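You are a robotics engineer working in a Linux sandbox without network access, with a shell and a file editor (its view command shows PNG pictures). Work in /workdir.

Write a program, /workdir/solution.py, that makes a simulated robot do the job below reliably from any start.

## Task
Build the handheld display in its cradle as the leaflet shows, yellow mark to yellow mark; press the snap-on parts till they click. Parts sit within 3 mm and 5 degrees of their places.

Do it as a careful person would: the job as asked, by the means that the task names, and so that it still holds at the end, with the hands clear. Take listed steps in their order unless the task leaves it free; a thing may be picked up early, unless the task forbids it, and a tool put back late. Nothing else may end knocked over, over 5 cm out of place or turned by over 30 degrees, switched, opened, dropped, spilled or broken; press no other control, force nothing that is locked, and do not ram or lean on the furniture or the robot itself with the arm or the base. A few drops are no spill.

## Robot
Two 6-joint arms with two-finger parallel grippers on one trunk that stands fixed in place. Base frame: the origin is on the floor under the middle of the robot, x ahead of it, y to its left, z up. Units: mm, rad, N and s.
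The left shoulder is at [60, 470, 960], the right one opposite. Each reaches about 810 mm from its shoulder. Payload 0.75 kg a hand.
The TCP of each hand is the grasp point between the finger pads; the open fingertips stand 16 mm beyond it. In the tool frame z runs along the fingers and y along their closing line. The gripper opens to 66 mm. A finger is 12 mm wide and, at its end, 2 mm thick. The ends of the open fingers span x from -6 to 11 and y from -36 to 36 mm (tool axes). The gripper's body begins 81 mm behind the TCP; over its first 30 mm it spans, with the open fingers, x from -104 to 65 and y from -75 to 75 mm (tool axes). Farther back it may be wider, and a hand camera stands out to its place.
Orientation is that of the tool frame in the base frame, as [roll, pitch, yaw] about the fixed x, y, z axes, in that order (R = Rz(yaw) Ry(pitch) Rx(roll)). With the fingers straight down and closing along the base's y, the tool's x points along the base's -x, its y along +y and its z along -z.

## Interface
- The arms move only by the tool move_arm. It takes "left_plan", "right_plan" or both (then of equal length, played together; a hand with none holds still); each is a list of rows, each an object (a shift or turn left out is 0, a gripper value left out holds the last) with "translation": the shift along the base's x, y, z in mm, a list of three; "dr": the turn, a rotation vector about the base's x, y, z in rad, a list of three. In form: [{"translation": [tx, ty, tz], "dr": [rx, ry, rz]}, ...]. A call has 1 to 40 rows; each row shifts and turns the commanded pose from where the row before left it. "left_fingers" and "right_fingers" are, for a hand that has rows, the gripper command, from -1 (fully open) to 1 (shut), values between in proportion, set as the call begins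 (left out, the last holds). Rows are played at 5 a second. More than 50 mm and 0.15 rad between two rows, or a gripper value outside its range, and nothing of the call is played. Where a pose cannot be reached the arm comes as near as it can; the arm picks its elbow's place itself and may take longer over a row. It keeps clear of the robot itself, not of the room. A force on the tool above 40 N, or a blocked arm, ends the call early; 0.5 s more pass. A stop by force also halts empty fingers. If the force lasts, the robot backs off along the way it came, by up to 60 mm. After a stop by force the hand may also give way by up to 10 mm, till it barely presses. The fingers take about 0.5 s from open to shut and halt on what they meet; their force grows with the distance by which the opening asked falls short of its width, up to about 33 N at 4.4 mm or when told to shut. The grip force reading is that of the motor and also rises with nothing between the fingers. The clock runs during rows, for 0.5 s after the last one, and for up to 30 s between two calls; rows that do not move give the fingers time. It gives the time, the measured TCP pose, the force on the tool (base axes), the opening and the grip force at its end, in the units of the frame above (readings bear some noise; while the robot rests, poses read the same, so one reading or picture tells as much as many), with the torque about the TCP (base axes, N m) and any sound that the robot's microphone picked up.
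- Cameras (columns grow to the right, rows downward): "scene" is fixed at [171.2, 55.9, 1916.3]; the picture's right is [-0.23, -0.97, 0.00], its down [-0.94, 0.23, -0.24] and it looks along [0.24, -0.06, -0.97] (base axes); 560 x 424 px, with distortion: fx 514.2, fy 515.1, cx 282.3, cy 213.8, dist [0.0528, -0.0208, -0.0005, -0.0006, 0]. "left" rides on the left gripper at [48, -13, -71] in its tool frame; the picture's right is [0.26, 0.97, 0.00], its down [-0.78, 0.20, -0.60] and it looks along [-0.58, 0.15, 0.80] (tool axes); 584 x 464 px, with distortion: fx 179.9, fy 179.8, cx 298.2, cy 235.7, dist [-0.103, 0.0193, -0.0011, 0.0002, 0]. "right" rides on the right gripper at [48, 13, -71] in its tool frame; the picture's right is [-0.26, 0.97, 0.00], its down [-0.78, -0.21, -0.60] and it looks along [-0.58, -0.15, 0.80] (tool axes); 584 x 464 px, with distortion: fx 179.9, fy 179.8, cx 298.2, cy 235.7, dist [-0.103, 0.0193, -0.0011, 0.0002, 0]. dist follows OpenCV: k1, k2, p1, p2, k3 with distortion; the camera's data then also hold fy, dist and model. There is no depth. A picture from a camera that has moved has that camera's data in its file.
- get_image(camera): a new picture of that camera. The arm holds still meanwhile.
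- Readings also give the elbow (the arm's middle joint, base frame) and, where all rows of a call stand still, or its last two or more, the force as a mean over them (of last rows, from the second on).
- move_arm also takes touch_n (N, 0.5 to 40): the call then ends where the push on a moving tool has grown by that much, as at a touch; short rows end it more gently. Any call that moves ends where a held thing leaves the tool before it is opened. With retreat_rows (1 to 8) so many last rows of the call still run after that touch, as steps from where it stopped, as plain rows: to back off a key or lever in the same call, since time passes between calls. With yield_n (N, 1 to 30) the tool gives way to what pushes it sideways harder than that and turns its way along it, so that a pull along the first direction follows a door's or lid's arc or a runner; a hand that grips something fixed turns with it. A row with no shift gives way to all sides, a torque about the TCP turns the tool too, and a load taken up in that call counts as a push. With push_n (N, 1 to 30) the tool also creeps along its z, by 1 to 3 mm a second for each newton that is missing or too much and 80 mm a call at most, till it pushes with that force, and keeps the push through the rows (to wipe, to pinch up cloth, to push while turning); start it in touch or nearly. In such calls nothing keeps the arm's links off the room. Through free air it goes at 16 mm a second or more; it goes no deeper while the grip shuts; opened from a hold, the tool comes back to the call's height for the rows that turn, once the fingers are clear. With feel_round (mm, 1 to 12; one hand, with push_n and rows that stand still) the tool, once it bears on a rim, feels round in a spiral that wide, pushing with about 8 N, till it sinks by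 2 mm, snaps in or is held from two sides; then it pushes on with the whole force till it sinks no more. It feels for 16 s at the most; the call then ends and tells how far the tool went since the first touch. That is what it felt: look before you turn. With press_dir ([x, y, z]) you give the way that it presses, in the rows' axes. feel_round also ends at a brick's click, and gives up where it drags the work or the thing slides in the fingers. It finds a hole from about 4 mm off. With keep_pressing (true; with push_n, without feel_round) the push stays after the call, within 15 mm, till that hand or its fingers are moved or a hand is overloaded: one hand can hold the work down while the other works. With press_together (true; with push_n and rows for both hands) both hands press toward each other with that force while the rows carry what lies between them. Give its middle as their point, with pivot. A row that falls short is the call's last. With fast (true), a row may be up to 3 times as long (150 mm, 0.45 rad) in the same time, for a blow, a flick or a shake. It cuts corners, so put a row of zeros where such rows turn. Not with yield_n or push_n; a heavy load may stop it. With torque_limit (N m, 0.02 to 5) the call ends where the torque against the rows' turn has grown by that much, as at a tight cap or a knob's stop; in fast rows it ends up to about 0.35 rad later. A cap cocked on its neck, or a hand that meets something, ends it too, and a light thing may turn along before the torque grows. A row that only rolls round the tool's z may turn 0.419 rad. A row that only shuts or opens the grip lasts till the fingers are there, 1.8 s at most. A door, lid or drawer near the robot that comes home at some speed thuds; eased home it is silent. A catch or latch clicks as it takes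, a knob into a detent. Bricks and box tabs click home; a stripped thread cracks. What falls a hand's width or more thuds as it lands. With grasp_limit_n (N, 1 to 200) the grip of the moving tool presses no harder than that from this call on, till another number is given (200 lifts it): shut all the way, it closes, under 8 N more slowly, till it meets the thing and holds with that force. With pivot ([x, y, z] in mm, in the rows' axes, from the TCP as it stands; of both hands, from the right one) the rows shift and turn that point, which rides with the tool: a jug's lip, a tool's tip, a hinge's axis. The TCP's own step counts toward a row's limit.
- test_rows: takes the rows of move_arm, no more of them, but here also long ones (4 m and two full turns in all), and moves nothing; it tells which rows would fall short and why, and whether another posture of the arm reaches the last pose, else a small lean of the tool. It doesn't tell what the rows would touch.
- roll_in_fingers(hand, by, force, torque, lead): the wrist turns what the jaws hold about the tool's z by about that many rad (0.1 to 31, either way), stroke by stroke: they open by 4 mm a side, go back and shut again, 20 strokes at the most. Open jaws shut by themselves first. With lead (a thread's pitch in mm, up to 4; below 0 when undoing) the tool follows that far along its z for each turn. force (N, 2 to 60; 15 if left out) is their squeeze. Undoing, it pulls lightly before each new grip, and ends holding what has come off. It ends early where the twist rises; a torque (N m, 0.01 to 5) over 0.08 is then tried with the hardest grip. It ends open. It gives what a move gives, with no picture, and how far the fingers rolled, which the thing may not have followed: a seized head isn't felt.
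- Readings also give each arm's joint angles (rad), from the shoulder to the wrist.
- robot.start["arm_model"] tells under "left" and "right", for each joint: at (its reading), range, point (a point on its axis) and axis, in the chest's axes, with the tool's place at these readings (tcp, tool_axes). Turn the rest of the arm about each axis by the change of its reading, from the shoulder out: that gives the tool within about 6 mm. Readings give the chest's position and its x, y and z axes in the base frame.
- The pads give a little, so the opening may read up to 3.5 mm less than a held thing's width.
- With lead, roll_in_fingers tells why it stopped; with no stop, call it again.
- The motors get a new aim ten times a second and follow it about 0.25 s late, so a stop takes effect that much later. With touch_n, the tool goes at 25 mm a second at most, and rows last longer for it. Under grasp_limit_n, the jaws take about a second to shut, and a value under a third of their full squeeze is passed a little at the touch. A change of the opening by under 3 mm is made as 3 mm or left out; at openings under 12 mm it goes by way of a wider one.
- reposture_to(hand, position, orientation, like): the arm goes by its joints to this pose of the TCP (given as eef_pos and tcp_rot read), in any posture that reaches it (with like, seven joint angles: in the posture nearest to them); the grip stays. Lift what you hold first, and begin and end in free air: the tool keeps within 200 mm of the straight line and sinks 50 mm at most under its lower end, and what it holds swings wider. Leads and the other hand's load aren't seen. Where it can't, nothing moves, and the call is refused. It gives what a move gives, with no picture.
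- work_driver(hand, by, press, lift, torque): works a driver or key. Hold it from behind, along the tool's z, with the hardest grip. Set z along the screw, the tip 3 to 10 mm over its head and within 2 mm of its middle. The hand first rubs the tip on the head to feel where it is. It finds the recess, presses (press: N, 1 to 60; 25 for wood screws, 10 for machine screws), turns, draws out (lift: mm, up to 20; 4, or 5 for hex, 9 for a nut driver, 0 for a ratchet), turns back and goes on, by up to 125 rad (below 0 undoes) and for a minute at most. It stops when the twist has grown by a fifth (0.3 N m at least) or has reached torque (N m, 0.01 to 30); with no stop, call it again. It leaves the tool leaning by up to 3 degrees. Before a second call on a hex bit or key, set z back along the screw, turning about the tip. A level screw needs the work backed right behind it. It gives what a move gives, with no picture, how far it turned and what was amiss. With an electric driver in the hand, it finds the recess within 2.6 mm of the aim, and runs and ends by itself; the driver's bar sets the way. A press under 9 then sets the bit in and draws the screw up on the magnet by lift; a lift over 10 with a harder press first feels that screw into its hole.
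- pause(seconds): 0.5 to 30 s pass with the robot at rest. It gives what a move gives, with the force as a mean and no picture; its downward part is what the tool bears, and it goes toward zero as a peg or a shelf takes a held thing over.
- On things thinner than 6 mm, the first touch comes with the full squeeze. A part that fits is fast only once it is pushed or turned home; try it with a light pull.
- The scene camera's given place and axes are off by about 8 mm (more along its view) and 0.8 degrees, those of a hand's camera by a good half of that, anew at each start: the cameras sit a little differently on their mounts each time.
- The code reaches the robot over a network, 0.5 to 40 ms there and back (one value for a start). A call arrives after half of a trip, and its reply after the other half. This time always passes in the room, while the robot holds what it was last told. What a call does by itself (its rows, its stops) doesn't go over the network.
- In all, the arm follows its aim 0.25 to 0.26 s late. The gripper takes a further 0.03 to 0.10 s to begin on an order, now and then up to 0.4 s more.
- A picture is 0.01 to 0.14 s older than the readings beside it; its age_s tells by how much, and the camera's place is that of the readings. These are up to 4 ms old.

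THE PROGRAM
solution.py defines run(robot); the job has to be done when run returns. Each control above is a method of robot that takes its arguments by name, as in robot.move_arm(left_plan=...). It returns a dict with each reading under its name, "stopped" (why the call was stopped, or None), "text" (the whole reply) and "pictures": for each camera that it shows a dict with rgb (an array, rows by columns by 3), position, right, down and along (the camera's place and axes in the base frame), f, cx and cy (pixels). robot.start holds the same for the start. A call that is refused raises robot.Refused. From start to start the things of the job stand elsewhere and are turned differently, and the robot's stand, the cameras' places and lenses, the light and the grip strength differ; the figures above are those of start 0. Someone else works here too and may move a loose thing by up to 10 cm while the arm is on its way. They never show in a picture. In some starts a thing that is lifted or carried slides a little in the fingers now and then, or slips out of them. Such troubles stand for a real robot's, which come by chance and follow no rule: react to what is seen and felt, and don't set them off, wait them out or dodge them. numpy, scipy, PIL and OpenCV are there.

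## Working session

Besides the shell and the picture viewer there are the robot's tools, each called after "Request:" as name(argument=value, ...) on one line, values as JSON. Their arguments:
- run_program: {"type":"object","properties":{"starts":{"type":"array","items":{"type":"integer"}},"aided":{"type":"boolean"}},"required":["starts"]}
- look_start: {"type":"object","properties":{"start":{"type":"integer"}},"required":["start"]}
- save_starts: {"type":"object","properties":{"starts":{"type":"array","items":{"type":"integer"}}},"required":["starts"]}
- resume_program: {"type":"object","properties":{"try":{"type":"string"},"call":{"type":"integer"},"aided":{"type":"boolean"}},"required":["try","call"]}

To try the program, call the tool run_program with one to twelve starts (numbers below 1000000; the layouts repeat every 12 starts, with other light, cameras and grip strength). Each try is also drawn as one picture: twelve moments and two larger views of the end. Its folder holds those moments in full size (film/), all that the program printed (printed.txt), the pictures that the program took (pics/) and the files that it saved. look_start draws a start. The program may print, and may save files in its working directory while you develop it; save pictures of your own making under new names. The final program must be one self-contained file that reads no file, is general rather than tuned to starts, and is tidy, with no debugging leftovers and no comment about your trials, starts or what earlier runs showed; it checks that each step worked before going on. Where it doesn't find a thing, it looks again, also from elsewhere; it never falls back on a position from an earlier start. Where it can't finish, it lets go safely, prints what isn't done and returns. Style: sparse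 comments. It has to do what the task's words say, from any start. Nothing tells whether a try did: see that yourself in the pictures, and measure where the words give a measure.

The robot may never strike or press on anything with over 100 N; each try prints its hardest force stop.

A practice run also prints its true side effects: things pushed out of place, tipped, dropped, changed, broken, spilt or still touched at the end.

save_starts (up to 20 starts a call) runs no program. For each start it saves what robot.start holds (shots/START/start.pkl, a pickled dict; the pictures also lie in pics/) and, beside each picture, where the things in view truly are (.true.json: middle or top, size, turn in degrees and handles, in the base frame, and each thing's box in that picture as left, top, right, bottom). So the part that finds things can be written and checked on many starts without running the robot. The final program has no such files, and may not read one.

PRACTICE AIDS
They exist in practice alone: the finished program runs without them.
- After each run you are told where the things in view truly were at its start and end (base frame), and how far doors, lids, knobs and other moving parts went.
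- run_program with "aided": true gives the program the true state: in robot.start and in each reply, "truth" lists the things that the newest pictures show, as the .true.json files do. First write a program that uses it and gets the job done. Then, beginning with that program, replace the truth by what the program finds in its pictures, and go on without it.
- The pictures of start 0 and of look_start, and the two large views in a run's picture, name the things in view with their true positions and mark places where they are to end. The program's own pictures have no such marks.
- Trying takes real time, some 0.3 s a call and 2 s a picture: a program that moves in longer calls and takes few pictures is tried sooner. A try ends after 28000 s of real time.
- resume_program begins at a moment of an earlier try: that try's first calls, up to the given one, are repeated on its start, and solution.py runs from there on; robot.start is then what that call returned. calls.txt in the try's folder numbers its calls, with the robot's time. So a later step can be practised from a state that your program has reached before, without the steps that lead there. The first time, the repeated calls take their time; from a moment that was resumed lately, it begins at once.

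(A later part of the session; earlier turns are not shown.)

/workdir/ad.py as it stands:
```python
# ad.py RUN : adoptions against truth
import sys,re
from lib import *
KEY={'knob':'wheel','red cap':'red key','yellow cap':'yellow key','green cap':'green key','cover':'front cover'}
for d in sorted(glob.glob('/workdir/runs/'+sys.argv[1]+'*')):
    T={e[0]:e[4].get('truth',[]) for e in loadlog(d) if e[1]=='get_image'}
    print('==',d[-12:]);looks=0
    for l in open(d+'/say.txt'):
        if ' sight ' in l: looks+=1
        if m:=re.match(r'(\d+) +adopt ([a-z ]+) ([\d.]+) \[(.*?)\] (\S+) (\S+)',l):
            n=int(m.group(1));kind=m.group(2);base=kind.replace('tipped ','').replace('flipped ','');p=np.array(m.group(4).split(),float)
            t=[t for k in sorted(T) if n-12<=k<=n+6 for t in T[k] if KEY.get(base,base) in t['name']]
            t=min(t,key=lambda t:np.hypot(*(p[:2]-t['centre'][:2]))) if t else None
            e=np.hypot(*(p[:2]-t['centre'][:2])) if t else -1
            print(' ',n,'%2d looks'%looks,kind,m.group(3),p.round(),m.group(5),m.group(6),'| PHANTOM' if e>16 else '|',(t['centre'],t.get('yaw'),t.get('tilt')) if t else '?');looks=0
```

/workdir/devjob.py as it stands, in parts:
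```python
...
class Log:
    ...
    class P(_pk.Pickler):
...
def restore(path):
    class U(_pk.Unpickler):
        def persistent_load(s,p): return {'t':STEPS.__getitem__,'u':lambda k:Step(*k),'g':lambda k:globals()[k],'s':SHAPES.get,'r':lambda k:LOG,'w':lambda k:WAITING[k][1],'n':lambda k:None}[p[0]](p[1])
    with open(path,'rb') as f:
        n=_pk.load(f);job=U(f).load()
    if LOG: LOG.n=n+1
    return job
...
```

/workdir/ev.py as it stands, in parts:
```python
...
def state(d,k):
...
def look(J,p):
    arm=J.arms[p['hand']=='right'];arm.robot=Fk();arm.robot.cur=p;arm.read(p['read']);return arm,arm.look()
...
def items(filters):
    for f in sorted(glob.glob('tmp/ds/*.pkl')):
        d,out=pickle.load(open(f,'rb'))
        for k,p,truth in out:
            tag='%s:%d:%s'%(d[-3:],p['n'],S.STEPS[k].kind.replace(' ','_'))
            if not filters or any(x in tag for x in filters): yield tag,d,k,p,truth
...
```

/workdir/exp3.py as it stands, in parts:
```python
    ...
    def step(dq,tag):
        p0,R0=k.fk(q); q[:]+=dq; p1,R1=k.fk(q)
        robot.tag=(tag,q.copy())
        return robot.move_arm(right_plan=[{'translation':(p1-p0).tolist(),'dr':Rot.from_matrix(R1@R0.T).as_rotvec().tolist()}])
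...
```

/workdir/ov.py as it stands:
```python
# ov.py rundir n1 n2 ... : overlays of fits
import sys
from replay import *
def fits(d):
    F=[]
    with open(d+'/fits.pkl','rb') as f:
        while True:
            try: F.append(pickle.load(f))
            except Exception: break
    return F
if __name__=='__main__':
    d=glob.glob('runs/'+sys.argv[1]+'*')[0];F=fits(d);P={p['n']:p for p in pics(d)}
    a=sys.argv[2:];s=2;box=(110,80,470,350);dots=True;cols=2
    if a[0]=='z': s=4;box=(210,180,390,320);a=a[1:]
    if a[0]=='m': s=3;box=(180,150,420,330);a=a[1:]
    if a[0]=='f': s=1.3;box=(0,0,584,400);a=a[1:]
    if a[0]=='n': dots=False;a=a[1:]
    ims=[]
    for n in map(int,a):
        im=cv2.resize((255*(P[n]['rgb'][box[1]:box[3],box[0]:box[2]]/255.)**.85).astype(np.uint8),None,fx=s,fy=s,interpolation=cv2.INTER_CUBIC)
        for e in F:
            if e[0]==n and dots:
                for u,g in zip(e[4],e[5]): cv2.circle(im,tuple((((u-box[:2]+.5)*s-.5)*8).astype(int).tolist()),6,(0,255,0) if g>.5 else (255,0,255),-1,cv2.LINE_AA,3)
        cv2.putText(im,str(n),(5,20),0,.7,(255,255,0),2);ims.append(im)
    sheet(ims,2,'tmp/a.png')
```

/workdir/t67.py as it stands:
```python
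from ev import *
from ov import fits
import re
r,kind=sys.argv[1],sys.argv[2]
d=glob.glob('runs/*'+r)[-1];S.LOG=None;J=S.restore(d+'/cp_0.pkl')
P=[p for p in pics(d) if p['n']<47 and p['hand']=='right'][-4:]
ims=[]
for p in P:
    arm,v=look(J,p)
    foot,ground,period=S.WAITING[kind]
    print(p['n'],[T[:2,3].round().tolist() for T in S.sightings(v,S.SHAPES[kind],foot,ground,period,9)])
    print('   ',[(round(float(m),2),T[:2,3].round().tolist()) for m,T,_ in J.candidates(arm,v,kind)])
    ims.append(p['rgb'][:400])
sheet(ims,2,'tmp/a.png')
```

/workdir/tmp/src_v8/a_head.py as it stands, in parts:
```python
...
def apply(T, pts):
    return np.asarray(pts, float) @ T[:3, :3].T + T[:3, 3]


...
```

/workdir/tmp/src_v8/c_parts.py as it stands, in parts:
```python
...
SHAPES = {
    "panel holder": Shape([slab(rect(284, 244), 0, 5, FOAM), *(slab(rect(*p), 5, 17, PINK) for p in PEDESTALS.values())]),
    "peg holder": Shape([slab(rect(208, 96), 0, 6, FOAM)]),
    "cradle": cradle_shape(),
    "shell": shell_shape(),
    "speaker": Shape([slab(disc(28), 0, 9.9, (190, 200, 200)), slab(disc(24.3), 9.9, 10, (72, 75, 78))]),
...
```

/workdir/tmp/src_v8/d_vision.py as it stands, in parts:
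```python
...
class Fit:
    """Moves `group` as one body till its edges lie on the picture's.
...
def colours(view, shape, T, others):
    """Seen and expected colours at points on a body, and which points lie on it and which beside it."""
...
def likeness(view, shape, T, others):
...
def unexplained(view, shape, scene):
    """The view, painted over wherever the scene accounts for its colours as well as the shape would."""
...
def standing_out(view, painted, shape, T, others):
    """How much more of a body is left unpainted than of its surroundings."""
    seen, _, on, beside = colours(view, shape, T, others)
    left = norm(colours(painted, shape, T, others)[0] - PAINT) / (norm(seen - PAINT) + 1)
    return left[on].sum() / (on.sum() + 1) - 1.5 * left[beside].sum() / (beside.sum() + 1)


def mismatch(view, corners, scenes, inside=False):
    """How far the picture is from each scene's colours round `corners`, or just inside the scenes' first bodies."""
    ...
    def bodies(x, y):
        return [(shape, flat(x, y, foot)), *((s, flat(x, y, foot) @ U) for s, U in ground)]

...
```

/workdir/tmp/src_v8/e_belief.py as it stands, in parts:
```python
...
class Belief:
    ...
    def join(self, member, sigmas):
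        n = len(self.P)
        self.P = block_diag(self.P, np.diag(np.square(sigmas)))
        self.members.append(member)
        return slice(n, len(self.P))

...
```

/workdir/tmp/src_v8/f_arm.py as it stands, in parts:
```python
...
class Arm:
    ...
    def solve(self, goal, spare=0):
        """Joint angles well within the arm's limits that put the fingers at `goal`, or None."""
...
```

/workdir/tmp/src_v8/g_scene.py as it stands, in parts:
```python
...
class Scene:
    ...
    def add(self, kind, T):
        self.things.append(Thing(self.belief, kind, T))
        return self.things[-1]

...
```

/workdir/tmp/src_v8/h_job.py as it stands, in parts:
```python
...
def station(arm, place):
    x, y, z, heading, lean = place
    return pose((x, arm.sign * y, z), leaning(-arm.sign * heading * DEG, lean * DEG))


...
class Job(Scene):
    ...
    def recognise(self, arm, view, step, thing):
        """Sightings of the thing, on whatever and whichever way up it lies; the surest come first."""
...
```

```bash
cd /workdir && for r in runs/039* runs/040*; do echo $r; grep -E '^[0-9]+ [a-z ]+ \[' $r/say.txt | head -19 | grep -vE 'left|right' | awk '{$1="";printf "%s;", $0} END {print ""}' | sed 's/  */ /g; s/\[ /[/g'; done
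```

```text
runs/039_start148
 diffuser [557.9 301.9 757. ] 92 0.87; light guide [553.9 393.1 757. ] 89 0.77; frame [477.3 202.8 757. ] 92 0.74; speaker [512.5 -355.3 740. ] 0 0.69; screen [562.4 209.6 757. ] -84 0.66; spacer [606.4 -330.8 746. ] 0 0.65; battery [377.8 -392. 740. ] -115 0.6; spacer [606.6 -382.6 746. ] 0 0.59; bezel [642.7 304.2 753. ] 93 0.58; cover [537.1 -231. 740. ] -90 0.57; spacer [606.4 -226.7 746. ] 0 0.57; green cap [657. -331. 746.] 0 0.57; spacer [606.6 -278.5 746. ] 0 0.55; board [471.1 348. 757. ] -86 0.51; yellow cap [656.6 -278.8 746. ] 0 0.49; shell [406. -209.6 740. ] -76 0.49; knob [656.4 -382.6 746. ] 0 0.48; red cap [656.8 -226.9 746. ] 0 0.47; chosen [2, 9, 13, 15, 16, 17];
runs/039_start149
 diffuser [430.1 343.3 757. ] 86 0.83; speaker [430.3 -429.9 740. ] 0 0.76; spacer [623.8 -303.9 746. ] 0 0.71; green cap [686. -339.5 746. ] 0 0.66; spacer [638.9 -353.5 746. ] 0 0.65; spacer [609.7 -253.6 746. ] 0 0.65; light guide [430.2 250.7 757. ] 89 0.65; battery [325.2 -397. 740. ] -118 0.63; frame [344.4 156.9 757. ] 90 0.63; red cap [658.6 -240.1 746. ] 0 0.6; bezel [514.7 250.3 753. ] 90 0.6; spacer [653.1 -403.3 746. ] 0 0.59; knob [700.6 -389. 746. ] 0 0.58; screen [428.6 159.5 757. ] -87 0.57; yellow cap [671.9 -289.3 746. ] 0 0.55; cover [531.1 -233.9 740. ] -88 0.52; shell [438.6 -229.3 740. ] -78 0.45; board [345. 301.3 757. ] -88 0.36; chosen [2, 4, 9, 12, 13, 17];
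runs/039_start150
 diffuser [534.6 326.3 757. ] 113 0.88; light guide [498.5 411. 757. ] 110 0.81; frame [493.7 205.4 757. ] 113 0.8; bezel [612.5 360.2 753. ] 114 0.76; spacer [624.6 -280.6 746. ] 0 0.75; battery [448.3 -397.6 740. ] -76 0.71; spacer [626.5 -332.5 746. ] 0 0.7; speaker [507.2 -396. 740. ] 0 0.69; spacer [623.8 -228.3 746. ] 0 0.65; spacer [628. -384.3 746. ] 0 0.61; screen [571. 242.5 757. ] -64 0.6; board [436.6 338.4 757. ] -65 0.58; green cap [676.9 -331.3 746. ] 0 0.54; knob [677.7 -383. 746. ] 0 0.52; cover [528.4 -284. 740. ] -93 0.52; shell [426.9 -240.2 740. ] -105 0.45; red cap [674.4 -227.2 746. ] 0 0.44; yellow cap [675.5 -279.2 746. ] 0 0.33; chosen [2, 3, 7, 8, 11, 17];
runs/039_start151
 diffuser [535.3 277.1 757. ] 91 0.8; light guide [533.8 369.5 757. ] 88 0.79; frame [452.2 182.1 757. ] 91 0.68; screen [537.1 186.2 757. ] -86 0.66; bezel [619.8 278.4 753. ] 91 0.59; battery [393.8 -362.1 740. ] -64 0.57; speaker [478.6 -371.7 740. ] 0 0.56; spacer [602.6 -285.9 746. ] 0 0.51; spacer [600.2 -337.5 746. ] 0 0.5; board [449.6 326.9 757. ] -88 0.48; spacer [606.2 -233.4 746. ] 0 0.45; spacer [597.2 -389.4 746. ] 0 0.44; cover [512. -224.2 740. ] -97 0.43; green cap [650.6 -340.7 746. ] 0 0.38; shell [332.2 -221.7 740. ] -102 0.35; yellow cap [652.2 -288.9 746. ] 0 0.33; red cap [656.4 -236.2 746. ] 0 0.32; knob [647.3 -392.4 746. ] 0 0.29; chosen [5, 7, 8, 13, 15, 16];
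runs/039_start152
 diffuser [545.2 251.6 757. ] 83 0.87; light guide [555.5 343.4 757. ] 80 0.83; speaker [506.3 -359.8 740. ] 0 0.74; bezel [629.7 241.9 753. ] 83 0.73; frame [450.4 167.3 757. ] 83 0.69; spacer [622.4 -226.8 746. ] 0 0.67; spacer [621.6 -278.7 746. ] 0 0.67; spacer [622. -330.3 746. ] 0 0.65; battery [338.4 -299.4 740. ] -64 0.64; cover [486.5 -228.1 740. ] -111 0.63; spacer [622. -382.2 746. ] 0 0.58; board [466.4 311.3 757. ] -95 0.54; green cap [672.6 -330.7 746. ] 0 0.52; screen [535.4 160.2 757. ] -93 0.49; red cap [672.8 -227.2 746. ] 0 0.49; knob [671.9 -382.4 746. ] 0 0.46; shell [324. -149.1 740. ] -111 0.46; yellow cap [672.6 -279.3 746. ] 0 0.42; chosen [3, 4, 7, 9, 12, 16];
runs/039_start153
 diffuser [487.7 334. 757. ] 104 0.73; light guide [465.7 421.8 757. ] 101 0.72; speaker [479.7 -400.7 740. ] 0 0.68; spacer [658.1 -177.5 746. ] 0 0.6; frame [428.8 220.9 757. ] 104 0.58; spacer [619.4 -327.7 746. ] 0 0.56; spacer [632.1 -277.5 746. ] 0 0.55; spacer [645. -227.6 746. ] 0 0.54; screen [510.1 245.4 757. ] -73 0.53; red cap [706. -190.2 746. ] 0 0.5; bezel [569.5 354.5 753. ] 104 0.48; knob [668.3 -340.4 746. ] 0 0.46; battery [401.3 -432.1 740. ] -84 0.43; cover [525.9 -250.1 740. ] -81 0.42; shell [426.1 -262. 740. ] -82 0.42; green cap [680.9 -290. 746. ] 0 0.4; yellow cap [693. -240.2 746. ] 0 0.39; board [393.3 361.7 757. ] -74 0.33; chosen [0, 3, 9, 12, 13, 14];
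runs/039_start154
 diffuser [533.2 303.7 757. ] 77 0.89; light guide [553.6 392.9 757. ] 74 0.86; speaker [486.7 -403.5 740. ] 0 0.78; screen [513.4 214.2 757. ] -100 0.76; bezel [616.3 284.5 753. ] 77 0.75; spacer [619.3 -231.5 746. ] 0 0.73; spacer [616.7 -283.7 746. ] 0 0.73; spacer [614.8 -335.1 746. ] 0 0.71; spacer [612.8 -386.9 746. ] 0 0.69; frame [430.1 229.8 757. ] 77 0.68; green cap [664.2 -337.4 746. ] 0 0.67; red cap [668.7 -233.6 746. ] 0 0.62; knob [661.8 -388.9 746. ] 0 0.61; yellow cap [666.5 -285.3 746. ] 0 0.58; cover [527.5 -237. 740. ] -105 0.58; board [461.6 371.2 757. ] -101 0.56; shell [361. -187.6 740. ] -57 0.51; battery [399.2 -395. 740. ] -117 0.4; chosen [0, 1, 4, 11, 12, 16];
runs/039_start155
 diffuser [553.7 280.8 757. ] 92 0.87; light guide [550.5 372.6 757. ] 89 0.78; bezel [638.5 284.1 753. ] 92 0.73; frame [472.8 183.7 757. ] 92 0.73; speaker [415.5 -417.8 740. ] 0 0.72; spacer [600.6 -409.2 746. ] 0 0.69; spacer [599. -304.9 746. ] 0 0.69; spacer [598.8 -252.7 746. ] 0 0.65; cover [494.5 -220.6 740. ] -82 0.65; screen [557.8 189.8 757. ] -85 0.64; spacer [600.3 -356.7 746. ] 0 0.62; battery [314.8 -406. 740. ] -81 0.56; board [467.5 328. 757. ] -86 0.55; yellow cap [648.4 -304. 746. ] 0 0.53; knob [651.8 -407.7 746. ] 0 0.46; green cap [651.1 -356. 746. ] 0 0.43; shell [348.8 -152.8 740. ] -125 0.42; red cap [649.1 -252.2 746. ] 0 0.37; chosen [0, 6, 8, 9, 12, 16];
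runs/040_start156
 diffuser [417.5 271.4 757. ] 77 0.9; light guide [437.3 361.7 757. ] 75 0.86; spacer [632.6 -299.6 746. ] 0 0.8; bezel [499.8 253.5 753. ] 78 0.79; speaker [439.3 -404.6 740. ] 0 0.77; spacer [635.6 -351.4 746. ] 0 0.7; battery [370.6 -350. 740. ] -84 0.7; frame [315.3 197.3 757. ] 78 0.69; spacer [631.3 -247.4 746. ] 0 0.66; spacer [636.8 -403.4 746. ] 0 0.65; knob [687.1 -400.8 746. ] 0 0.61; cover [475.5 -225.3 740. ] -103 0.57; yellow cap [683.8 -297.6 746. ] 0 0.51; green cap [685.8 -349.4 746. ] 0 0.51; screen [405.4 180.1 757. ] -96 0.49; board [345.1 339. 757. ] -100 0.47; red cap [681.5 -245.6 746. ] 0 0.47; shell [356.8 -128.4 740. ] -111 0.31; chosen [1, 3, 8, 9, 11, 13];
runs/040_start157
 diffuser [497.3 322.9 757. ] 105 0.83; light guide [472.6 412.6 757. ] 102 0.8; frame [439.9 210.2 757. ] 105 0.71; speaker [515.5 -381.1 740. ] 0 0.69; bezel [578.4 345.7 753. ] 105 0.68; spacer [633.7 -315.9 746. ] 0 0.67; screen [521.3 235.7 757. ] -72 0.66; spacer [637.3 -367.5 746. ] 0 0.66; spacer [627. -212.3 746. ] 0 0.66; green cap [682.5 -312.8 746. ] 0 0.62; spacer [630.3 -263.8 746. ] 0 0.6; red cap [675.8 -209.1 746. ] 0 0.59; battery [463.2 -353.6 740. ] -94 0.59; yellow cap [679.4 -260.4 746. ] 0 0.55; knob [685.3 -364.3 746. ] 0 0.54; cover [523.2 -202.9 740. ] -96 0.52; shell [366.4 -183.6 740. ] -75 0.4; board [402.5 350. 757. ] -73 0.39; chosen [1, 2, 4, 9, 12, 15];
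runs/040_start158
 diffuser [492.5 325. 757. ] 107 0.84; spacer [622.2 -409.1 746. ] 0 0.78; spacer [616.4 -304.9 746. ] 0 0.76; bezel [572.8 350.7 753. ] 107 0.76; light guide [465.2 414.7 757. ] 104 0.76; screen [519.4 238.8 757. ] -70 0.7; spacer [619.7 -356.5 746. ] 0 0.69; frame [439.1 210.7 757. ] 107 0.68; speaker [560.3 -334.8 740. ] 0 0.67; yellow cap [666.6 -302. 746. ] 0 0.66; spacer [614. -252.8 746. ] 0 0.65; cover [519.9 -213.2 740. ] -69 0.63; battery [459.9 -427.8 740. ] -108 0.6; knob [672.1 -405.1 746. ] 0 0.54; green cap [670.7 -354.1 746. ] 0 0.48; shell [400.9 -257.1 740. ] -72 0.47; red cap [664.1 -250.2 746. ] 0 0.42; board [397.3 348.5 757. ] -71 0.36; chosen [2, 3, 5, 9, 12, 16];
runs/040_start159
 diffuser [501.5 337.8 757. ] 70 0.89; light guide [532.5 424.5 757. ] 67 0.85; speaker [488.7 -439.6 740. ] 0 0.77; bezel [581.7 309.8 753. ] 70 0.76; screen [470.3 252.3 757. ] -107 0.72; frame [390. 277.3 757. ] 70 0.71; spacer [615.8 -394.5 746. ] 0 0.71; spacer [612.9 -291.1 746. ] 0 0.66; spacer [612.7 -239.5 746. ] 0 0.65; spacer [614.5 -342.7 746. ] 0 0.64; green cap [664.6 -341.5 746. ] 0 0.58; cover [517.7 -221.9 740. ] -104 0.57; board [438.5 414. 757. ] -108 0.54; yellow cap [662.2 -289.8 746. ] 0 0.54; knob [665.5 -393. 746. ] 0 0.53; red cap [662.9 -238.4 746. ] 0 0.51; battery [377.7 -369.8 740. ] -73 0.46; shell [367.8 -239.5 740. ] -98 0.38; chosen [0, 2, 7, 9, 11, 17];
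runs/040_start160
 diffuser [555.9 301.1 757. ] 92 0.85; light guide [552. 391.9 757. ] 89 0.81; spacer [603.5 -279.4 746. ] 0 0.77; speaker [510.3 -355.3 740. ] 0 0.74; spacer [604.6 -227.5 746. ] 0 0.74; spacer [603.9 -330.6 746. ] 0 0.73; frame [475.5 202.6 757. ] 92 0.73; spacer [603.8 -382.1 746. ] 0 0.71; bezel [639.9 302.7 753. ] 92 0.7; screen [561.8 209.3 757. ] -85 0.69; cover [536. -231.1 740. ] -90 0.61; green cap [654. -330.8 746. ] 0 0.61; knob [653.6 -382.3 746. ] 0 0.58; red cap [654.9 -227.6 746. ] 0 0.56; board [469.5 347.5 757. ] -86 0.53; yellow cap [654.8 -279.5 746. ] 0 0.5; shell [405.2 -209.5 740. ] -76 0.45; battery [376.8 -391.7 740. ] -115 0.44; chosen [0, 6, 9, 11, 14, 17];
runs/040_start161
 diffuser [430.3 250.4 757. ] 90 0.87; light guide [430.7 343.6 757. ] 87 0.86; bezel [515.1 251.4 753. ] 90 0.82; spacer [624.8 -303.3 746. ] 0 0.76; speaker [431.3 -430. 740. ] 0 0.75; screen [429.1 160. 757. ] -87 0.67; battery [325.2 -397.2 740. ] -118 0.66; frame [345.8 156.8 757. ] 90 0.63; spacer [610.3 -253.7 746. ] 0 0.63; spacer [640.1 -353. 746. ] 0 0.63; cover [531.4 -233.8 740. ] -88 0.58; knob [703.7 -388.9 746. ] 0 0.52; shell [438.9 -230. 740. ] -78 0.48; green cap [689. -339.3 746. ] 0 0.46; board [345.1 301.8 757. ] -88 0.45; red cap [658.5 -239.8 746. ] 0 0.38; yellow cap [673.3 -289.6 746. ] 0 0.36; spacer [703.2 177.4 746. ] 0 0.23; chosen [1, 3, 4, 6, 8, 14];
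runs/040_start162
 diffuser [496.8 409.8 757. ] 110 0.84; frame [492.1 205.2 757. ] 113 0.8; speaker [507. -395.7 740. ] 0 0.74; battery [448.5 -397.5 740. ] -76 0.68; light guide [532.1 324.5 757. ] 113 0.67; spacer [623.2 -228.5 746. ] 0 0.61; spacer [626. -332.3 746. ] 0 0.61; bezel [610.3 359.3 753. ] 114 0.6; spacer [624.4 -280.5 746. ] 0 0.58; screen [569.3 242.1 757. ] -64 0.56; green cap [676.9 -331.3 746. ] 0 0.54; board [435.4 338. 757. ] -65 0.54; cover [528.2 -284.6 740. ] -94 0.53; spacer [627.9 -384.2 746. ] 0 0.52; knob [678. -383. 746.] 0 0.46; shell [426.6 -240. 740. ] -105 0.46; red cap [673.6 -227.4 746. ] 0 0.46; yellow cap [674.8 -279.2 746. ] 0 0.34; chosen [1, 5, 8, 14, 16, 17];
runs/040_start163
 diffuser [534.2 276.1 757. ] 91 0.86; light guide [533.6 368.8 757. ] 88 0.79; bezel [618.7 277.1 753. ] 91 0.73; screen [535.8 184.7 757. ] -86 0.72; frame [450.8 180.8 757. ] 91 0.71; battery [394.1 -362.5 740. ] -64 0.63; speaker [478.7 -371.7 740. ] 0 0.61; spacer [595.9 -389.8 746. ] 0 0.57; spacer [601.8 -285.3 746. ] 0 0.54; cover [511. -224.5 740. ] -97 0.53; spacer [599.4 -336.8 746. ] 0 0.52; board [449.2 325.9 757. ] -87 0.5; yellow cap [650.9 -288.1 746. ] 0 0.48; spacer [605.6 -232.4 746. ] 0 0.48; green cap [649.8 -339.8 746. ] 0 0.47; red cap [655.7 -235.4 746. ] 0 0.45; shell [331.8 -220.9 740. ] -102 0.43; knob [646.8 -391.5 746. ] 0 0.37; chosen [2, 7, 11, 12, 13, 14];
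```

```bash
cd /workdir && python3 -B t67.py 161 spacer
```

```text
39 [[511.0, -252.0], [508.0, -231.0], [508.0, -222.0], [508.0, -239.0], [510.0, -245.0], [448.0, -250.0], [508.0, -213.0], [432.0, -166.0], [508.0, -205.0]]
    [(0.01, [509.0, -255.0]), (0.01, [508.0, -232.0]), (0.01, [508.0, -222.0]), (0.01, [508.0, -239.0]), (0.01, [509.0, -245.0]), (0.01, [507.0, -213.0]), (0.01, [507.0, -205.0])]
41 [[610.0, -254.0], [448.0, -256.0], [433.0, -172.0], [656.0, -222.0], [510.0, -250.0], [476.0, -187.0], [554.0, -248.0], [509.0, -167.0], [454.0, -255.0]]
    [(0.64, [610.0, -254.0])]
43 [[624.0, -303.0], [448.0, -262.0], [639.0, -354.0], [639.0, -414.0], [705.0, -392.0], [334.0, -381.0], [344.0, -382.0], [696.0, -364.0], [340.0, -389.0]]
    [(0.76, [625.0, -303.0]), (0.63, [640.0, -353.0])]
45 [[344.0, -387.0], [336.0, -385.0], [468.0, -638.0], [368.0, -643.0], [324.0, -335.0], [632.0, -456.0], [493.0, -463.0], [506.0, -643.0], [548.0, -645.0]]
    []
```

View /workdir/tmp/a.png

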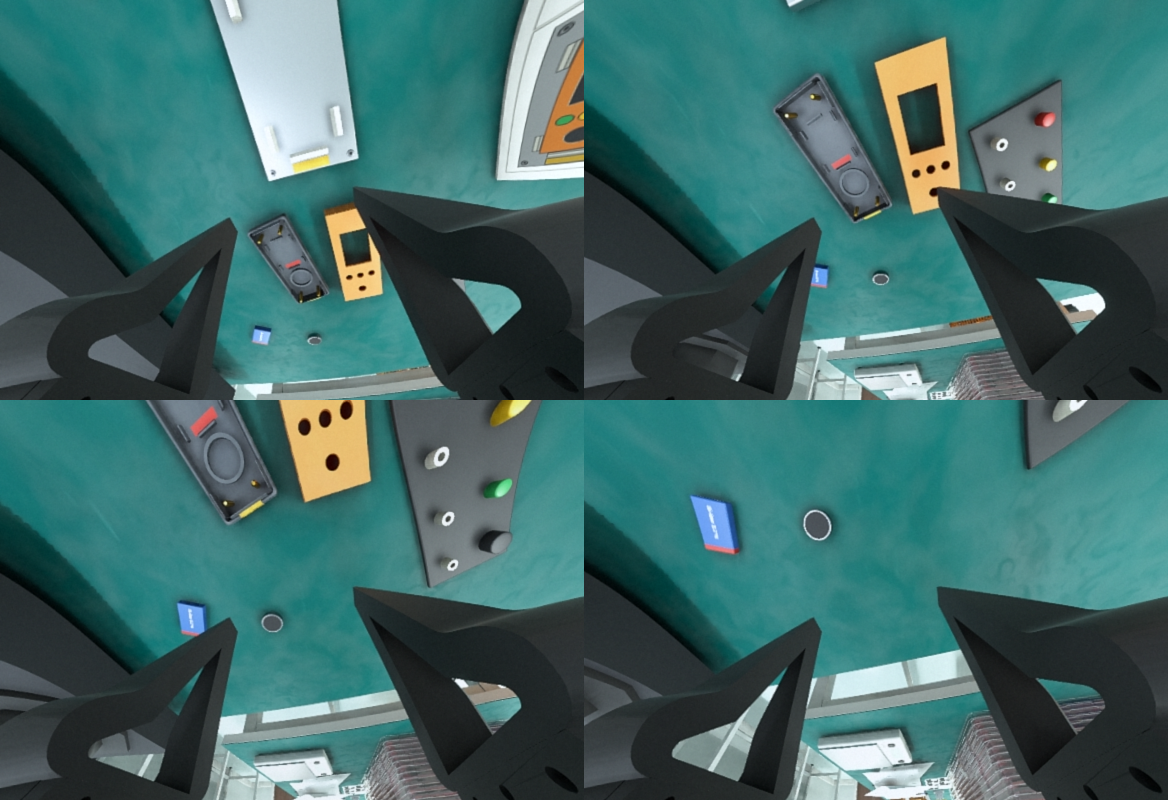

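```bash
cd /workdir && cat > t69.py <<'E'
from ev import *
for d in sorted(glob.glob('runs/040*'))[:8]:
    S.LOG=None;J=S.restore(d+'/cp_0.pkl');out=[]
    for pl in [(600,420,900,30,20),(580,220,900,30,25),(600,400,885,45,20),(590,260,885,45,25),(600,370,880,60,15),(590,240,880,50,25)]:
        for arm in J.arms:
            T=S.station(arm,pl);q=arm.solve(T,10)
            out.append('-' if q is None else '%.2f'%q[4])
            if d.endswith('156') and arm.side=='right':
                C=T@arm.mount;print(pl,C[:3,3].round(),(C[:3,3]+C[:3,2]*(C[2,3]-750)/-C[2,2]).round())
    print(d,out)
E
python3 -B t69.py
```

```text
(600, 420, 900, 30, 20) [ 625. -422.  984.] [ 549. -422.  750.]
(580, 220, 900, 30, 25) [ 598. -225.  985.] [ 541. -216.  750.]
(600, 400, 885, 45, 20) [ 624. -395.  969.] [ 556. -414.  750.]
(590, 260, 885, 45, 25) [ 609. -260.  970.] [ 555. -266.  750.]
(600, 370, 880, 60, 15) [ 626. -353.  962.] [ 555. -405.  750.]
(590, 240, 880, 50, 25) [ 609. -239.  965.] [ 557. -249.  750.]
runs/040_start156 ['0.94', '0.91', '-', '-', '0.98', '0.95', '0.84', '0.81', '1.15', '1.12', '0.87', '0.84']
runs/040_start157 ['0.91', '0.93', '0.79', '-', '0.96', '0.98', '0.81', '0.83', '1.13', '1.14', '0.84', '0.86']
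runs/040_start158 ['0.91', '0.94', '0.79', '-', '0.96', '0.99', '0.81', '0.84', '1.12', '1.15', '0.84', '0.87']
runs/040_start159 ['0.92', '0.92', '-', '0.79', '0.96', '0.96', '0.82', '0.82', '1.13', '1.13', '0.85', '0.84']
runs/040_start160 ['0.88', '0.90', '0.76', '0.77', '0.93', '0.94', '0.78', '0.79', '1.09', '1.11', '0.81', '0.82']
runs/040_start161 ['0.87', '0.90', '0.75', '-', '0.92', '0.94', '0.77', '0.80', '1.09', '1.11', '0.80', '0.83']
runs/040_start162 ['0.93', '0.93', '0.80', '0.81', '0.97', '0.97', '0.83', '0.83', '1.14', '1.14', '0.86', '0.86']
runs/040_start163 ['0.90', '0.84', '-', '0.72', '0.95', '0.89', '0.80', '0.74', '1.11', '1.06', '0.83', '0.77']
```

```bash
cd /workdir && python3 -B ad.py 040; python3 -B ad.py 039 | grep -E "==|PHANT"
```

```text
== 040_start156
  121  2 looks speaker 0.79 [ 440. -401.  740.] 0 0 | ([442.0, -398.0, 745.0], -121.0, 0)
  283  2 looks spacer 0.74 [382.  -6. 740.] 0 0 | ([381.0, -4.0, 746.0], -58.0, 0)
  545  2 looks frame 0.81 [502.   8. 771.] 90 0 | ([501.0, 11.0, 776.0], -90.0, 0)
  606  2 looks light guide 0.7 [501.   7. 775.] 90 0 | ([501.0, 9.0, 776.0], -89.0, 0)
  739  2 looks screen 0.74 [394. 185. 756.] -100 0 | ([392.0, 187.0, 758.0], -99.0, 0)
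  902  2 looks cover 0.7 [463.  -8. 767.] -77 43 | ([455.0, -5.0, 775.0], -79.0, 44)
  913  2 looks cover 0.69 [464.  -8. 767.] -77 43 | ([455.0, -5.0, 775.0], -79.0, 44)
  922  2 looks cover 0.68 [463.  -8. 766.] -77 43 | ([455.0, -5.0, 775.0], -79.0, 44)
  933  2 looks cover 0.68 [463.  -8. 767.] -77 43 | ([455.0, -5.0, 775.0], -79.0, 44)
  942  2 looks cover 0.68 [463.  -8. 767.] -77 43 | ([455.0, -5.0, 775.0], -79.0, 44)
  953  2 looks cover 0.7 [463.  -8. 767.] -77 43 | ([455.0, -5.0, 775.0], -79.0, 44)
  962  2 looks cover 0.7 [463.  -8. 766.] -77 43 | ([455.0, -5.0, 775.0], -79.0, 44)
== 040_start157
  60  2 looks shell 0.61 [ 400. -102.  740.] -75 0 | ([400.0, -105.0, 752.0], -75.0, 0)
  163  9 looks speaker 0.77 [ 511. -356.  740.] 0 0 | ([510.0, -359.0, 745.0], -103.0, 0)
  272  2 looks battery 0.78 [391.   8. 739.] -89 1 | ([391.0, 4.0, 745.0], -89.0, 0)
  397  2 looks spacer 0.72 [394.  -3. 740.] 0 0 | ([394.0, -8.0, 746.0], -71.0, 0)
  667  3 looks light guide 0.83 [475. 152. 744.] 89 7 | ([474.0, 146.0, 746.0], -92.0, 8)
  892 14 looks screen 0.33 [ 525. -185.  759.] 83 5 | PHANTOM ([510.0, 217.0, 766.0], -75.0, 90)
  1042 29 looks screen 0.24 [ 525. -185.  759.] 83 6 | PHANTOM ([510.0, 217.0, 766.0], -75.0, 90)
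  1189 24 looks bezel 0.33 [576. 337. 752.] 106 11 | ([576.0, 331.0, 757.0], -75.0, 6)
  1430  2 looks tipped yellow cap 0.57 [ 673. -277.  746.] 114 0 | ([672.0, -282.0, 752.0], 24.0, 95)
  1488  2 looks tipped yellow cap 0.7 [383.  -5. 740.] 91 0 | ([382.0, -9.0, 746.0], 0.0, 95)
  1544  2 looks yellow cap 0.66 [382. -14. 740.] 0 0 | ([381.0, -18.0, 746.0], -160.0, 0)
== 040_start158
  125  2 looks speaker 0.78 [ 426. -148.  740.] 0 0 | ([424.0, -151.0, 745.0], -11.0, 0)
  224  2 looks battery 0.81 [403. -36. 739.] -93 1 | ([403.0, -40.0, 745.0], -94.0, 0)
  310  2 looks tipped spacer 0.78 [368. -48. 740.] 61 0 | ([368.0, -52.0, 746.0], 150.0, 90)
  353  2 looks spacer 0.72 [380.   1. 740.] 0 0 | ([381.0, -3.0, 746.0], 23.0, 0)
  476  2 looks tipped spacer 0.79 [434. -17. 740.] 168 0 | ([435.0, -21.0, 746.0], -102.0, 90)
  522  2 looks spacer 0.73 [380.   1. 740.] 0 0 | ([381.0, -3.0, 746.0], 52.0, 0)
  759 17 looks flipped board 0.25 [446.  -1. 739.] 91 8 | ([434.0, -9.0, 780.0], -90.0, 25)
  881 20 looks flipped board 0.23 [442. -10. 738.] 91 8 | ([431.0, -9.0, 780.0], -90.0, 22)
  967 13 looks board 0.6 [342. 566. 739.] -98 0 | ([348.0, 564.0, 754.0], -98.0, 0)
  983  2 looks board 0.61 [342. 566. 739.] -98 0 | ([348.0, 564.0, 754.0], -98.0, 0)
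  999  2 looks board 0.6 [342. 566. 739.] -98 0 | ([348.0, 564.0, 754.0], -98.0, 0)
  1011  2 looks board 0.61 [342. 565. 739.] -98 0 | ([348.0, 564.0, 754.0], -98.0, 0)
  1026  2 looks board 0.62 [342. 566. 739.] -98 0 | ([348.0, 564.0, 754.0], -98.0, 0)
  1065  2 looks board 0.68 [396. 348. 757.] -73 0 | ([400.0, 345.0, 771.0], -74.0, 0)
== 040_start159
  77  2 looks shell 0.61 [ 364. -238.  740.] -99 1 | ([365.0, -239.0, 752.0], -99.0, 0)
  107  2 looks shell 0.62 [ 363. -239.  740.] -100 0 | ([364.0, -239.0, 752.0], -100.0, 0)
  249  2 looks battery 0.81 [380.  -2. 740.] -90 0 | ([382.0, -1.0, 745.0], -90.0, 0)
  511  2 looks board 0.66 [498. -10. 766.] -90 0 | ([499.0, -10.0, 818.0], -90.0, 0)
  657 12 looks light guide 0.33 [526. 311. 751.] 60 18 | ([529.0, 307.0, 753.0], -121.0, 16)
  703  5 looks light guide 0.57 [530. 302. 750.] 68 20 | ([530.0, 300.0, 747.0], -111.0, 0)
  753  7 looks light guide 0.47 [535. 311. 753.] 64 20 | ([530.0, 300.0, 747.0], -111.0, 0)
  784  2 looks light guide 0.68 [525. 290. 755.] 67 11 | ([525.0, 289.0, 747.0], -113.0, 0)
  811  2 looks light guide 0.61 [524. 291. 756.] 67 11 | ([525.0, 289.0, 747.0], -113.0, 0)
  848  2 looks light guide 0.62 [532. 422. 761.] 70 7 | ([535.0, 420.0, 758.0], -108.0, 0)
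  1054  7 looks diffuser 0.6 [498.  12. 778.] -90 0 | ([500.0, 10.0, 778.0], -90.0, 180)
  1118  2 looks screen 0.85 [377. -18. 740.] -89 0 | ([379.0, -20.0, 741.0], -89.0, 0)
  1155  2 looks screen 0.7 [466. 247. 756.] -111 1 | ([468.0, 244.0, 758.0], -111.0, 0)
  1278 10 looks bezel 0.32 [565. 308. 753.] 71 8 | ([568.0, 306.0, 756.0], -109.0, 8)
  1695 10 looks tipped knob 0.36 [ 300. -155.  740.] 120 0 | ?
  1790  8 looks knob 0.39 [380.   5. 740.] 0 0 | ?
  1885 10 looks knob 0.34 [381. -17. 740.] 0 0 | ?
  1973 15 looks tipped knob 0.3 [383. -16. 740.] 94 0 | ?
  2076  9 looks knob 0.36 [379.   4. 740.] 0 0 | ?
== 040_start160
  60  2 looks shell 0.66 [ 392. -124.  740.] -76 0 | ([399.0, -123.0, 752.0], -76.0, 0)
  90  2 looks shell 0.65 [ 391. -125.  740.] -76 0 | ([398.0, -123.0, 752.0], -76.0, 0)
  439  2 looks spacer 0.76 [377.  -2. 740.] 0 0 | ([383.0, -1.0, 746.0], -60.0, 0)
  536  2 looks board 0.72 [462. 340. 757.] -86 0 | ([468.0, 338.0, 771.0], -86.0, 0)
  702  5 looks light guide 0.55 [555. 294. 754.] 93 4 | PHANTOM ([496.0, 9.0, 779.0], -92.0, 10)
  792 16 looks light guide 0.5 [489.  11. 783.] 82 18 | ([496.0, 9.0, 779.0], -92.0, 10)
  868 12 looks light guide 0.3 [555. 294. 756.] 92 4 | PHANTOM ([496.0, 9.0, 779.0], -92.0, 10)
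  1016  2 looks light guide 0.8 [551. 386. 757.] 92 0 | PHANTOM ([498.0, 8.0, 779.0], -91.0, 10)
  1182  2 looks light guide 0.8 [554. 387. 757.] 92 0 | PHANTOM ([498.0, 8.0, 779.0], -91.0, 9)
  1327 13 looks light guide 0.28 [493.  10. 774.] -91 0 | ([500.0, 9.0, 776.0], -91.0, 0)
  1503  6 looks diffuser 0.56 [492.   7. 780.] 88 3 | ([498.0, 12.0, 778.0], -91.0, 0)
  1591  2 looks screen 0.67 [558. 203. 757.] -89 1 | ([563.0, 202.0, 758.0], -89.0, 0)
  1831  2 looks tipped red cap 0.72 [ 689. -257.  740.] 3 0 | ([695.0, -257.0, 746.0], 83.0, 95)
  1877  2 looks tipped red cap 0.74 [375.  -9. 740.] 89 0 | ([382.0, -9.0, 746.0], 171.0, 95)
  1932  2 looks red cap 0.73 [373. -16. 740.] 0 0 | ([380.0, -17.0, 746.0], 63.0, 0)
  2215 10 looks knob 0.34 [374.  -4. 740.] 0 0 | ?
== 040_start161
  141  2 looks speaker 0.8 [376.  -9. 740.] 0 0 | ([380.0, -9.0, 745.0], -63.0, 0)
  300  2 looks tipped spacer 0.81 [ 389. -145.  740.] 131 0 | ([393.0, -146.0, 746.0], -139.0, 90)
  343  2 looks spacer 0.73 [378. -16. 740.] 0 0 | ([381.0, -17.0, 746.0], 18.0, 180)
  419  2 looks tipped spacer 0.79 [399. -29. 740.] 123 0 | ([402.0, -30.0, 746.0], 32.0, 90)
  462  2 looks spacer 0.74 [376. -14. 740.] 0 0 | ([379.0, -16.0, 746.0], -113.0, 180)
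  607 10 looks tipped spacer 0.39 [502. 282. 758.] 2 0 | PHANTOM ([515.0, 49.0, 760.0], -98.0, 180)
  679  8 looks tipped spacer 0.4 [487. 220. 745.] 174 0 | PHANTOM ([486.0, 49.0, 760.0], 41.0, 180)
  775  8 looks tipped spacer 0.51 [485. 281. 745.] 90 0 | PHANTOM ([486.0, 49.0, 760.0], 41.0, 180)
  840  8 looks tipped spacer 0.43 [489. 217. 745.] 176 0 | PHANTOM ([486.0, 49.0, 760.0], 41.0, 180)
  925 13 looks tipped spacer 0.34 [523. 215. 745.] 0 0 | PHANTOM ([515.0, 49.0, 760.0], -98.0, 180)
  1012 14 looks tipped spacer 0.39 [489. 277. 745.] 7 0 | PHANTOM ([486.0, 49.0, 760.0], 41.0, 180)
  1088  9 looks spacer 0.73 [ 655. -403.  746.] 0 0 | ([658.0, -405.0, 752.0], -74.0, 0)
  1205  2 looks frame 0.89 [344. 157. 758.] 88 1 | ([348.0, 156.0, 763.0], -92.0, 0)
  1504  4 looks bezel 0.81 [407.  14. 740.] 3 1 | ([410.0, 13.0, 743.0], 2.0, 0)
  1547  2 looks bezel 0.83 [376.  -9. 740.] 90 1 | ([380.0, -10.0, 743.0], 90.0, 0)
  1585  2 looks bezel 0.59 [517. 251. 752.] 90 0 | ([521.0, 250.0, 756.0], 90.0, 0)
  1742  2 looks red cap 0.73 [382.  -1. 740.] 0 0 | ([385.0, -2.0, 746.0], -59.0, 0)
  1782  2 looks red cap 0.71 [376.  -8. 740.] 0 0 | ([380.0, -9.0, 746.0], -60.0, 0)
== 040_start162
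  116  2 looks speaker 0.81 [ 507. -392.  740.] 0 0 | ([503.0, -392.0, 745.0], -76.0, 0)
  376  2 looks spacer 0.63 [488. -70. 758.] -90 0 | ([485.0, -70.0, 760.0], -58.0, 0)
  490  2 looks frame 0.85 [490. 207. 758.] 112 0 | ([487.0, 207.0, 763.0], -68.0, 0)
  955  2 looks tipped red cap 0.7 [ 663. -220.  746.] 142 0 | ([660.0, -221.0, 752.0], -126.0, 88)
  994  2 looks tipped red cap 0.74 [382. -11. 740.] 89 0 | ([379.0, -11.0, 746.0], -178.0, 88)
  1053  2 looks red cap 0.7 [383. -17. 740.] 0 0 | ([380.0, -18.0, 746.0], -24.0, 180)
  1097  2 looks tipped red cap 0.68 [383. -16. 740.] 89 0 | ([380.0, -15.0, 746.0], 179.0, 95)
  1158  2 looks red cap 0.71 [384. -15. 740.] 0 0 | ([381.0, -15.0, 746.0], -12.0, 180)
  1202  2 looks tipped red cap 0.72 [383.  -4. 740.] 91 0 | ([380.0, -4.0, 746.0], 179.0, 95)
  1262  2 looks red cap 0.71 [382. -17. 740.] 0 0 | ([379.0, -17.0, 746.0], 11.0, 0)
  1283  2 looks red cap 0.69 [344.  17. 740.] 0 0 | ([341.0, 17.0, 746.0], -14.0, 0)
  1467  2 looks green cap 0.67 [ 674. -328.  746.] 0 0 | ?
  1655 10 looks knob 0.35 [383.  -3. 740.] 0 0 | ?
== 040_start163
  191  2 looks battery 0.74 [ 398. -355.  739.] -62 4 | ([409.0, -349.0, 745.0], -62.0, 0)
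  456  2 looks board 0.62 [381. -11. 740.] -90 0 | ([389.0, -7.0, 754.0], -90.0, 0)
  734  2 looks screen 0.69 [490.   5. 782.] -91 4 | ([499.0, 9.0, 798.0], -90.0, 10)
  836  2 looks bezel 0.73 [373. -21. 739.] 90 1 | ([381.0, -17.0, 743.0], -89.0, 0)
  875  2 looks bezel 0.73 [372. -12. 740.] 90 1 | ([380.0, -8.0, 743.0], -90.0, 0)
  927  4 looks bezel 0.5 [619. 277. 754.] 91 4 | ([624.0, 283.0, 757.0], -89.0, 4)
  1021  2 looks cover 0.76 [ 513. -227.  740.] -96 0 | ([522.0, -222.0, 751.0], -96.0, 0)
  1147  6 looks red cap 0.44 [508. -42. 786.] 0 0 | ([516.0, -37.0, 794.0], -81.0, 0)
== 039_start148
== 039_start149
  979 15 looks diffuser 0.49 [490.  15. 771.] 90 8 | PHANTOM ([468.0, 251.0, 746.0], -88.0, 0)
== 039_start150
  382 23 looks flipped speaker 0.32 [486.  72. 749.] 0 0 | PHANTOM ([380.0, -12.0, 754.0], 177.0, 92)
== 039_start151
== 039_start152
== 039_start153
== 039_start154
== 039_start155
```

```bash
cd /workdir && ls tmp/ds; cat > t70.py <<'E'
from ev import *
def one2(a):
    tag,d,k,p,truth=a;J,step,thing=state(d,k);arm,v=look(J,p)
    found=J.recognise(arm,v,step,thing);out=[]
    scene=[*J.bodies(thing),*v.fingers];painted=S.unexplained(v,S.SHAPES[step.kind],scene)
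    seen=set()
    for s in found[:8]:
        if s.kind in seen: continue
        seen.add(s.kind)
        sh=S.SHAPES[s.kind];there,gone=S.mismatch(v,S.apply(s.T,sh.corners),[[(sh,s.T),*scene],scene])
        f=S.Fit(v,[(sh,s.T)],s.T,np.diag([.3,.3,.3,.01,.01,.01])**2,[*scene,S.SHADOW])
        a,b,on,_=S.colours(v,sh,s.T,scene)
        out.append('%s %.2f %s fit %.2f like %.2f out %.2f left %.2f seen %s exp %s'%(s.kind,s.mark,s.T[:3,3].round(),f.score,S.likeness(v,sh,s.T,[*scene,S.SHADOW]),S.standing_out(v,painted,sh,s.T,scene),there/gone,np.percentile(a[on].mean(1),[15,50,85]).round(),np.percentile(b[on].mean(1),[15,50,85]).round()))
    return tag+'\n   '+'\n   '.join(out)
if __name__=='__main__':
    with Pool(2) as P:
        for r in P.imap(one2,items(sys.argv[1:])): print(r,flush=True)
E
time python3 -B t70.py knob
```

```text
034_start136.pkl
034_start142.pkl
034_start143.pkl
034_start144.pkl
034_start145.pkl
034_start146.pkl
034_start147.pkl
039_start148.pkl
039_start149.pkl
039_start150.pkl
039_start151.pkl
039_start152.pkl
039_start153.pkl
039_start154.pkl
039_start155.pkl
040_start156.pkl
040_start157.pkl
040_start158.pkl
040_start159.pkl
040_start160.pkl
040_start161.pkl
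040_start162.pkl
040_start163.pkl
149:1653:knob
   knob 0.43 [401. -10. 740.] fit 0.79 like 0.66 out 0.77 left 1.09 seen [ 65.  96. 110.] exp [23. 72. 72.]
   tipped knob 0.21 [488.   7. 781.] fit 0.58 like 0.49 out 0.36 left 1.10 seen [59. 68. 71.] exp [34. 38. 43.]
149:1657:knob
   tipped knob 0.15 [502.  19. 781.] fit 0.49 like 0.50 out 0.15 left 1.06 seen [44. 54. 56.] exp [34. 36. 43.]
   knob 0.12 [501.  -3. 781.] fit 0.37 like 0.67 out -0.05 left 1.06 seen [41. 50. 53.] exp [72. 72. 72.]
149:1662:knob
   knob 0.30 [401. -10. 740.] fit 0.57 like 0.86 out 0.88 left 1.38 seen [76. 82. 87.] exp [72. 72. 72.]
   tipped knob 0.10 [486.  -1. 781.] fit 0.35 like 0.49 out -0.15 left 1.06 seen [38. 49. 57.] exp [34. 38. 43.]
149:1668:knob
   knob 0.43 [400.  -9. 740.] fit 0.68 like 0.60 out 0.83 left 1.02 seen [ 56. 120. 136.] exp [23. 72. 72.]
   tipped knob 0.16 [486.  -1. 781.] fit 0.69 like 0.60 out 0.05 left 0.99 seen [21. 35. 44.] exp [34. 36. 38.]
149:1672:knob
   knob 0.14 [490.  -1. 781.] fit 0.39 like 0.72 out -0.03 left 0.92 seen [45. 53. 57.] exp [72. 72. 72.]
   tipped knob 0.13 [487.  18. 781.] fit 0.75 like 0.51 out 0.01 left 1.13 seen [44. 57. 59.] exp [30. 36. 38.]
149:1678:knob
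   knob 0.49 [400. -10. 740.] fit 0.73 like 0.68 out 0.82 left 1.04 seen [ 53.  94. 110.] exp [23. 72. 72.]
   tipped knob 0.13 [501.   3. 781.] fit 0.58 like 0.63 out 0.03 left 1.13 seen [51. 60. 67.] exp [34. 36. 43.]
149:1688:knob
   knob 0.44 [399.  -9. 740.] fit 0.70 like 0.59 out 0.80 left 1.06 seen [ 57. 111. 130.] exp [23. 72. 72.]
   tipped knob 0.18 [502.  16. 781.] fit 0.70 like 0.44 out 0.22 left 1.07 seen [48. 60. 65.] exp [30. 36. 38.]
159:1651:knob
   tipped knob 0.30 [ 310. -151.  740.] fit 0.69 like 0.41 out 0.39 left 0.56 seen [38. 62. 87.] exp [25. 34. 38.]
   knob 0.30 [ 302. -157.  740.] fit 0.30 like 0.49 out 0.61 left 0.76 seen [ 40.  83. 128.] exp [23. 72. 72.]
159:1655:knob
   tipped knob 0.36 [ 300. -155.  740.] fit 0.62 like 0.61 out 0.87 left 1.16 seen [ 49.  66. 100.] exp [34. 36. 38.]
   knob 0.35 [ 303. -155.  740.] fit 0.35 like 0.72 out 0.73 left 0.96 seen [49. 65. 99.] exp [72. 72. 72.]
159:1659:knob
   knob 0.32 [ 301. -155.  740.] fit 0.29 like 0.72 out 0.77 left 1.00 seen [ 62.  81. 131.] exp [72. 72. 72.]
   tipped knob 0.23 [ 301. -155.  740.] fit 0.53 like 0.49 out 0.87 left 1.34 seen [ 62.  81. 130.] exp [34. 36. 38.]
159:1665:knob
   tipped knob 0.17 [492.  -3. 781.] fit 0.67 like 0.67 out 0.09 left 0.98 seen [28. 36. 42.] exp [34. 36. 38.]
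159:1670:knob
   knob 0.26 [ 294. -160.  740.] fit 0.46 like 0.45 out 0.58 left 0.96 seen [ 45.  98. 140.] exp [23. 23. 72.]
   tipped knob 0.14 [493.   9. 781.] fit 0.51 like 0.52 out 0.13 left 1.04 seen [63. 70. 74.] exp [34. 36. 43.]
159:1675:knob
   tipped knob 0.40 [ 302. -156.  740.] fit 0.47 like 0.47 out 0.77 left 0.75 seen [ 35.  53. 111.] exp [34. 38. 43.]
   knob 0.39 [ 300. -155.  740.] fit 0.33 like 0.60 out 0.79 left 0.65 seen [ 35.  56. 112.] exp [23. 72. 72.]
159:1680:knob
   knob 0.12 [ 595. -304.  746.] fit 0.37 like 0.66 out -0.00 left 1.03 seen [ 75.  98. 100.] exp [23. 72. 72.]
160:2170:knob
   knob 0.50 [374.  -4. 740.] fit 0.70 like 0.72 out 0.79 left 0.98 seen [ 75.  90. 106.] exp [72. 72. 72.]
   tipped knob 0.13 [486.  13. 780.] fit 0.52 like 0.58 out 0.11 left 1.08 seen [50. 55. 59.] exp [34. 38. 43.]
160:2174:knob
   knob 0.34 [374.  -4. 740.] fit 0.59 like 0.82 out 0.87 left 1.31 seen [78. 91. 99.] exp [72. 72. 72.]
160:2180:knob
   knob 0.45 [374.  -5. 740.] fit 0.65 like 0.62 out 0.79 left 1.01 seen [ 75. 109. 137.] exp [23. 72. 72.]
   tipped knob 0.16 [491.  27. 780.] fit 0.67 like 0.54 out 0.01 left 0.89 seen [30. 39. 45.] exp [34. 38. 43.]
160:2185:knob
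   knob 0.54 [374.  -5. 740.] fit 0.69 like 0.58 out 0.78 left 0.85 seen [ 37. 109. 131.] exp [23. 72. 72.]
   tipped knob 0.13 [488.  -9. 780.] fit 0.52 like 0.61 out 0.00 left 1.07 seen [50. 59. 65.] exp [34. 36. 43.]
160:2190:knob
   knob 0.14 [ 587. -211.  740.] fit 0.51 like 0.64 out 0.01 left 0.99 seen [ 68. 101. 103.] exp [23. 72. 72.]
160:2195:knob
   knob 0.13 [ 585. -308.  746.] fit 0.40 like 0.68 out -0.00 left 0.99 seen [ 77.  98. 100.] exp [23. 72. 72.]
160:2200:knob
   knob 0.14 [ 587. -399.  740.] fit 0.51 like 0.73 out 0.01 left 1.05 seen [72. 89. 90.] exp [23. 72. 72.]
162:1610:knob
   knob 0.45 [383.  -3. 740.] fit 0.77 like 0.76 out 0.82 left 1.14 seen [81. 90. 98.] exp [72. 72. 72.]
   tipped knob 0.19 [499.  17. 780.] fit 0.43 like 0.38 out 0.35 left 0.99 seen [51. 68. 73.] exp [34. 38. 43.]
162:1614:knob
   knob 0.36 [383.  -3. 740.] fit 0.53 like 0.87 out 0.87 left 1.26 seen [74. 78. 82.] exp [72. 72. 72.]
162:1620:knob
   knob 0.46 [383.  -3. 740.] fit 0.76 like 0.70 out 0.81 left 1.12 seen [ 74. 104. 115.] exp [23. 72. 72.]
   tipped knob 0.27 [499.  27. 780.] fit 0.63 like 0.43 out 0.36 left 0.87 seen [37. 54. 57.] exp [34. 38. 43.]
162:1625:knob
   tipped knob 0.13 [502.  28. 780.] fit 0.68 like 0.45 out 0.13 left 1.14 seen [61. 67. 68.] exp [34. 36. 38.]
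   knob 0.11 [498.  26. 780.] fit 0.44 like 0.63 out 0.06 left 1.10 seen [60. 67. 69.] exp [72. 72. 72.]
162:1630:knob
   knob 0.54 [383.  -3. 740.] fit 0.78 like 0.65 out 0.82 left 0.98 seen [ 53.  93. 108.] exp [23. 72. 72.]
   tipped knob 0.16 [389.  -5. 740.] fit 0.33 like 0.43 out 0.63 left 1.27 seen [ 50.  87. 107.] exp [30. 36. 38.]
162:1635:knob
   knob 0.13 [ 603. -210.  740.] fit 0.51 like 0.57 out 0.01 left 0.97 seen [ 65. 115. 118.] exp [23. 72. 72.]
162:1640:knob
   knob 0.13 [ 606. -314.  740.] fit 0.39 like 0.60 out -0.01 left 0.92 seen [ 70. 111. 114.] exp [23. 72. 72.]
real	2m28.730s
user	4m45.210s
sys	0m1.071s
```

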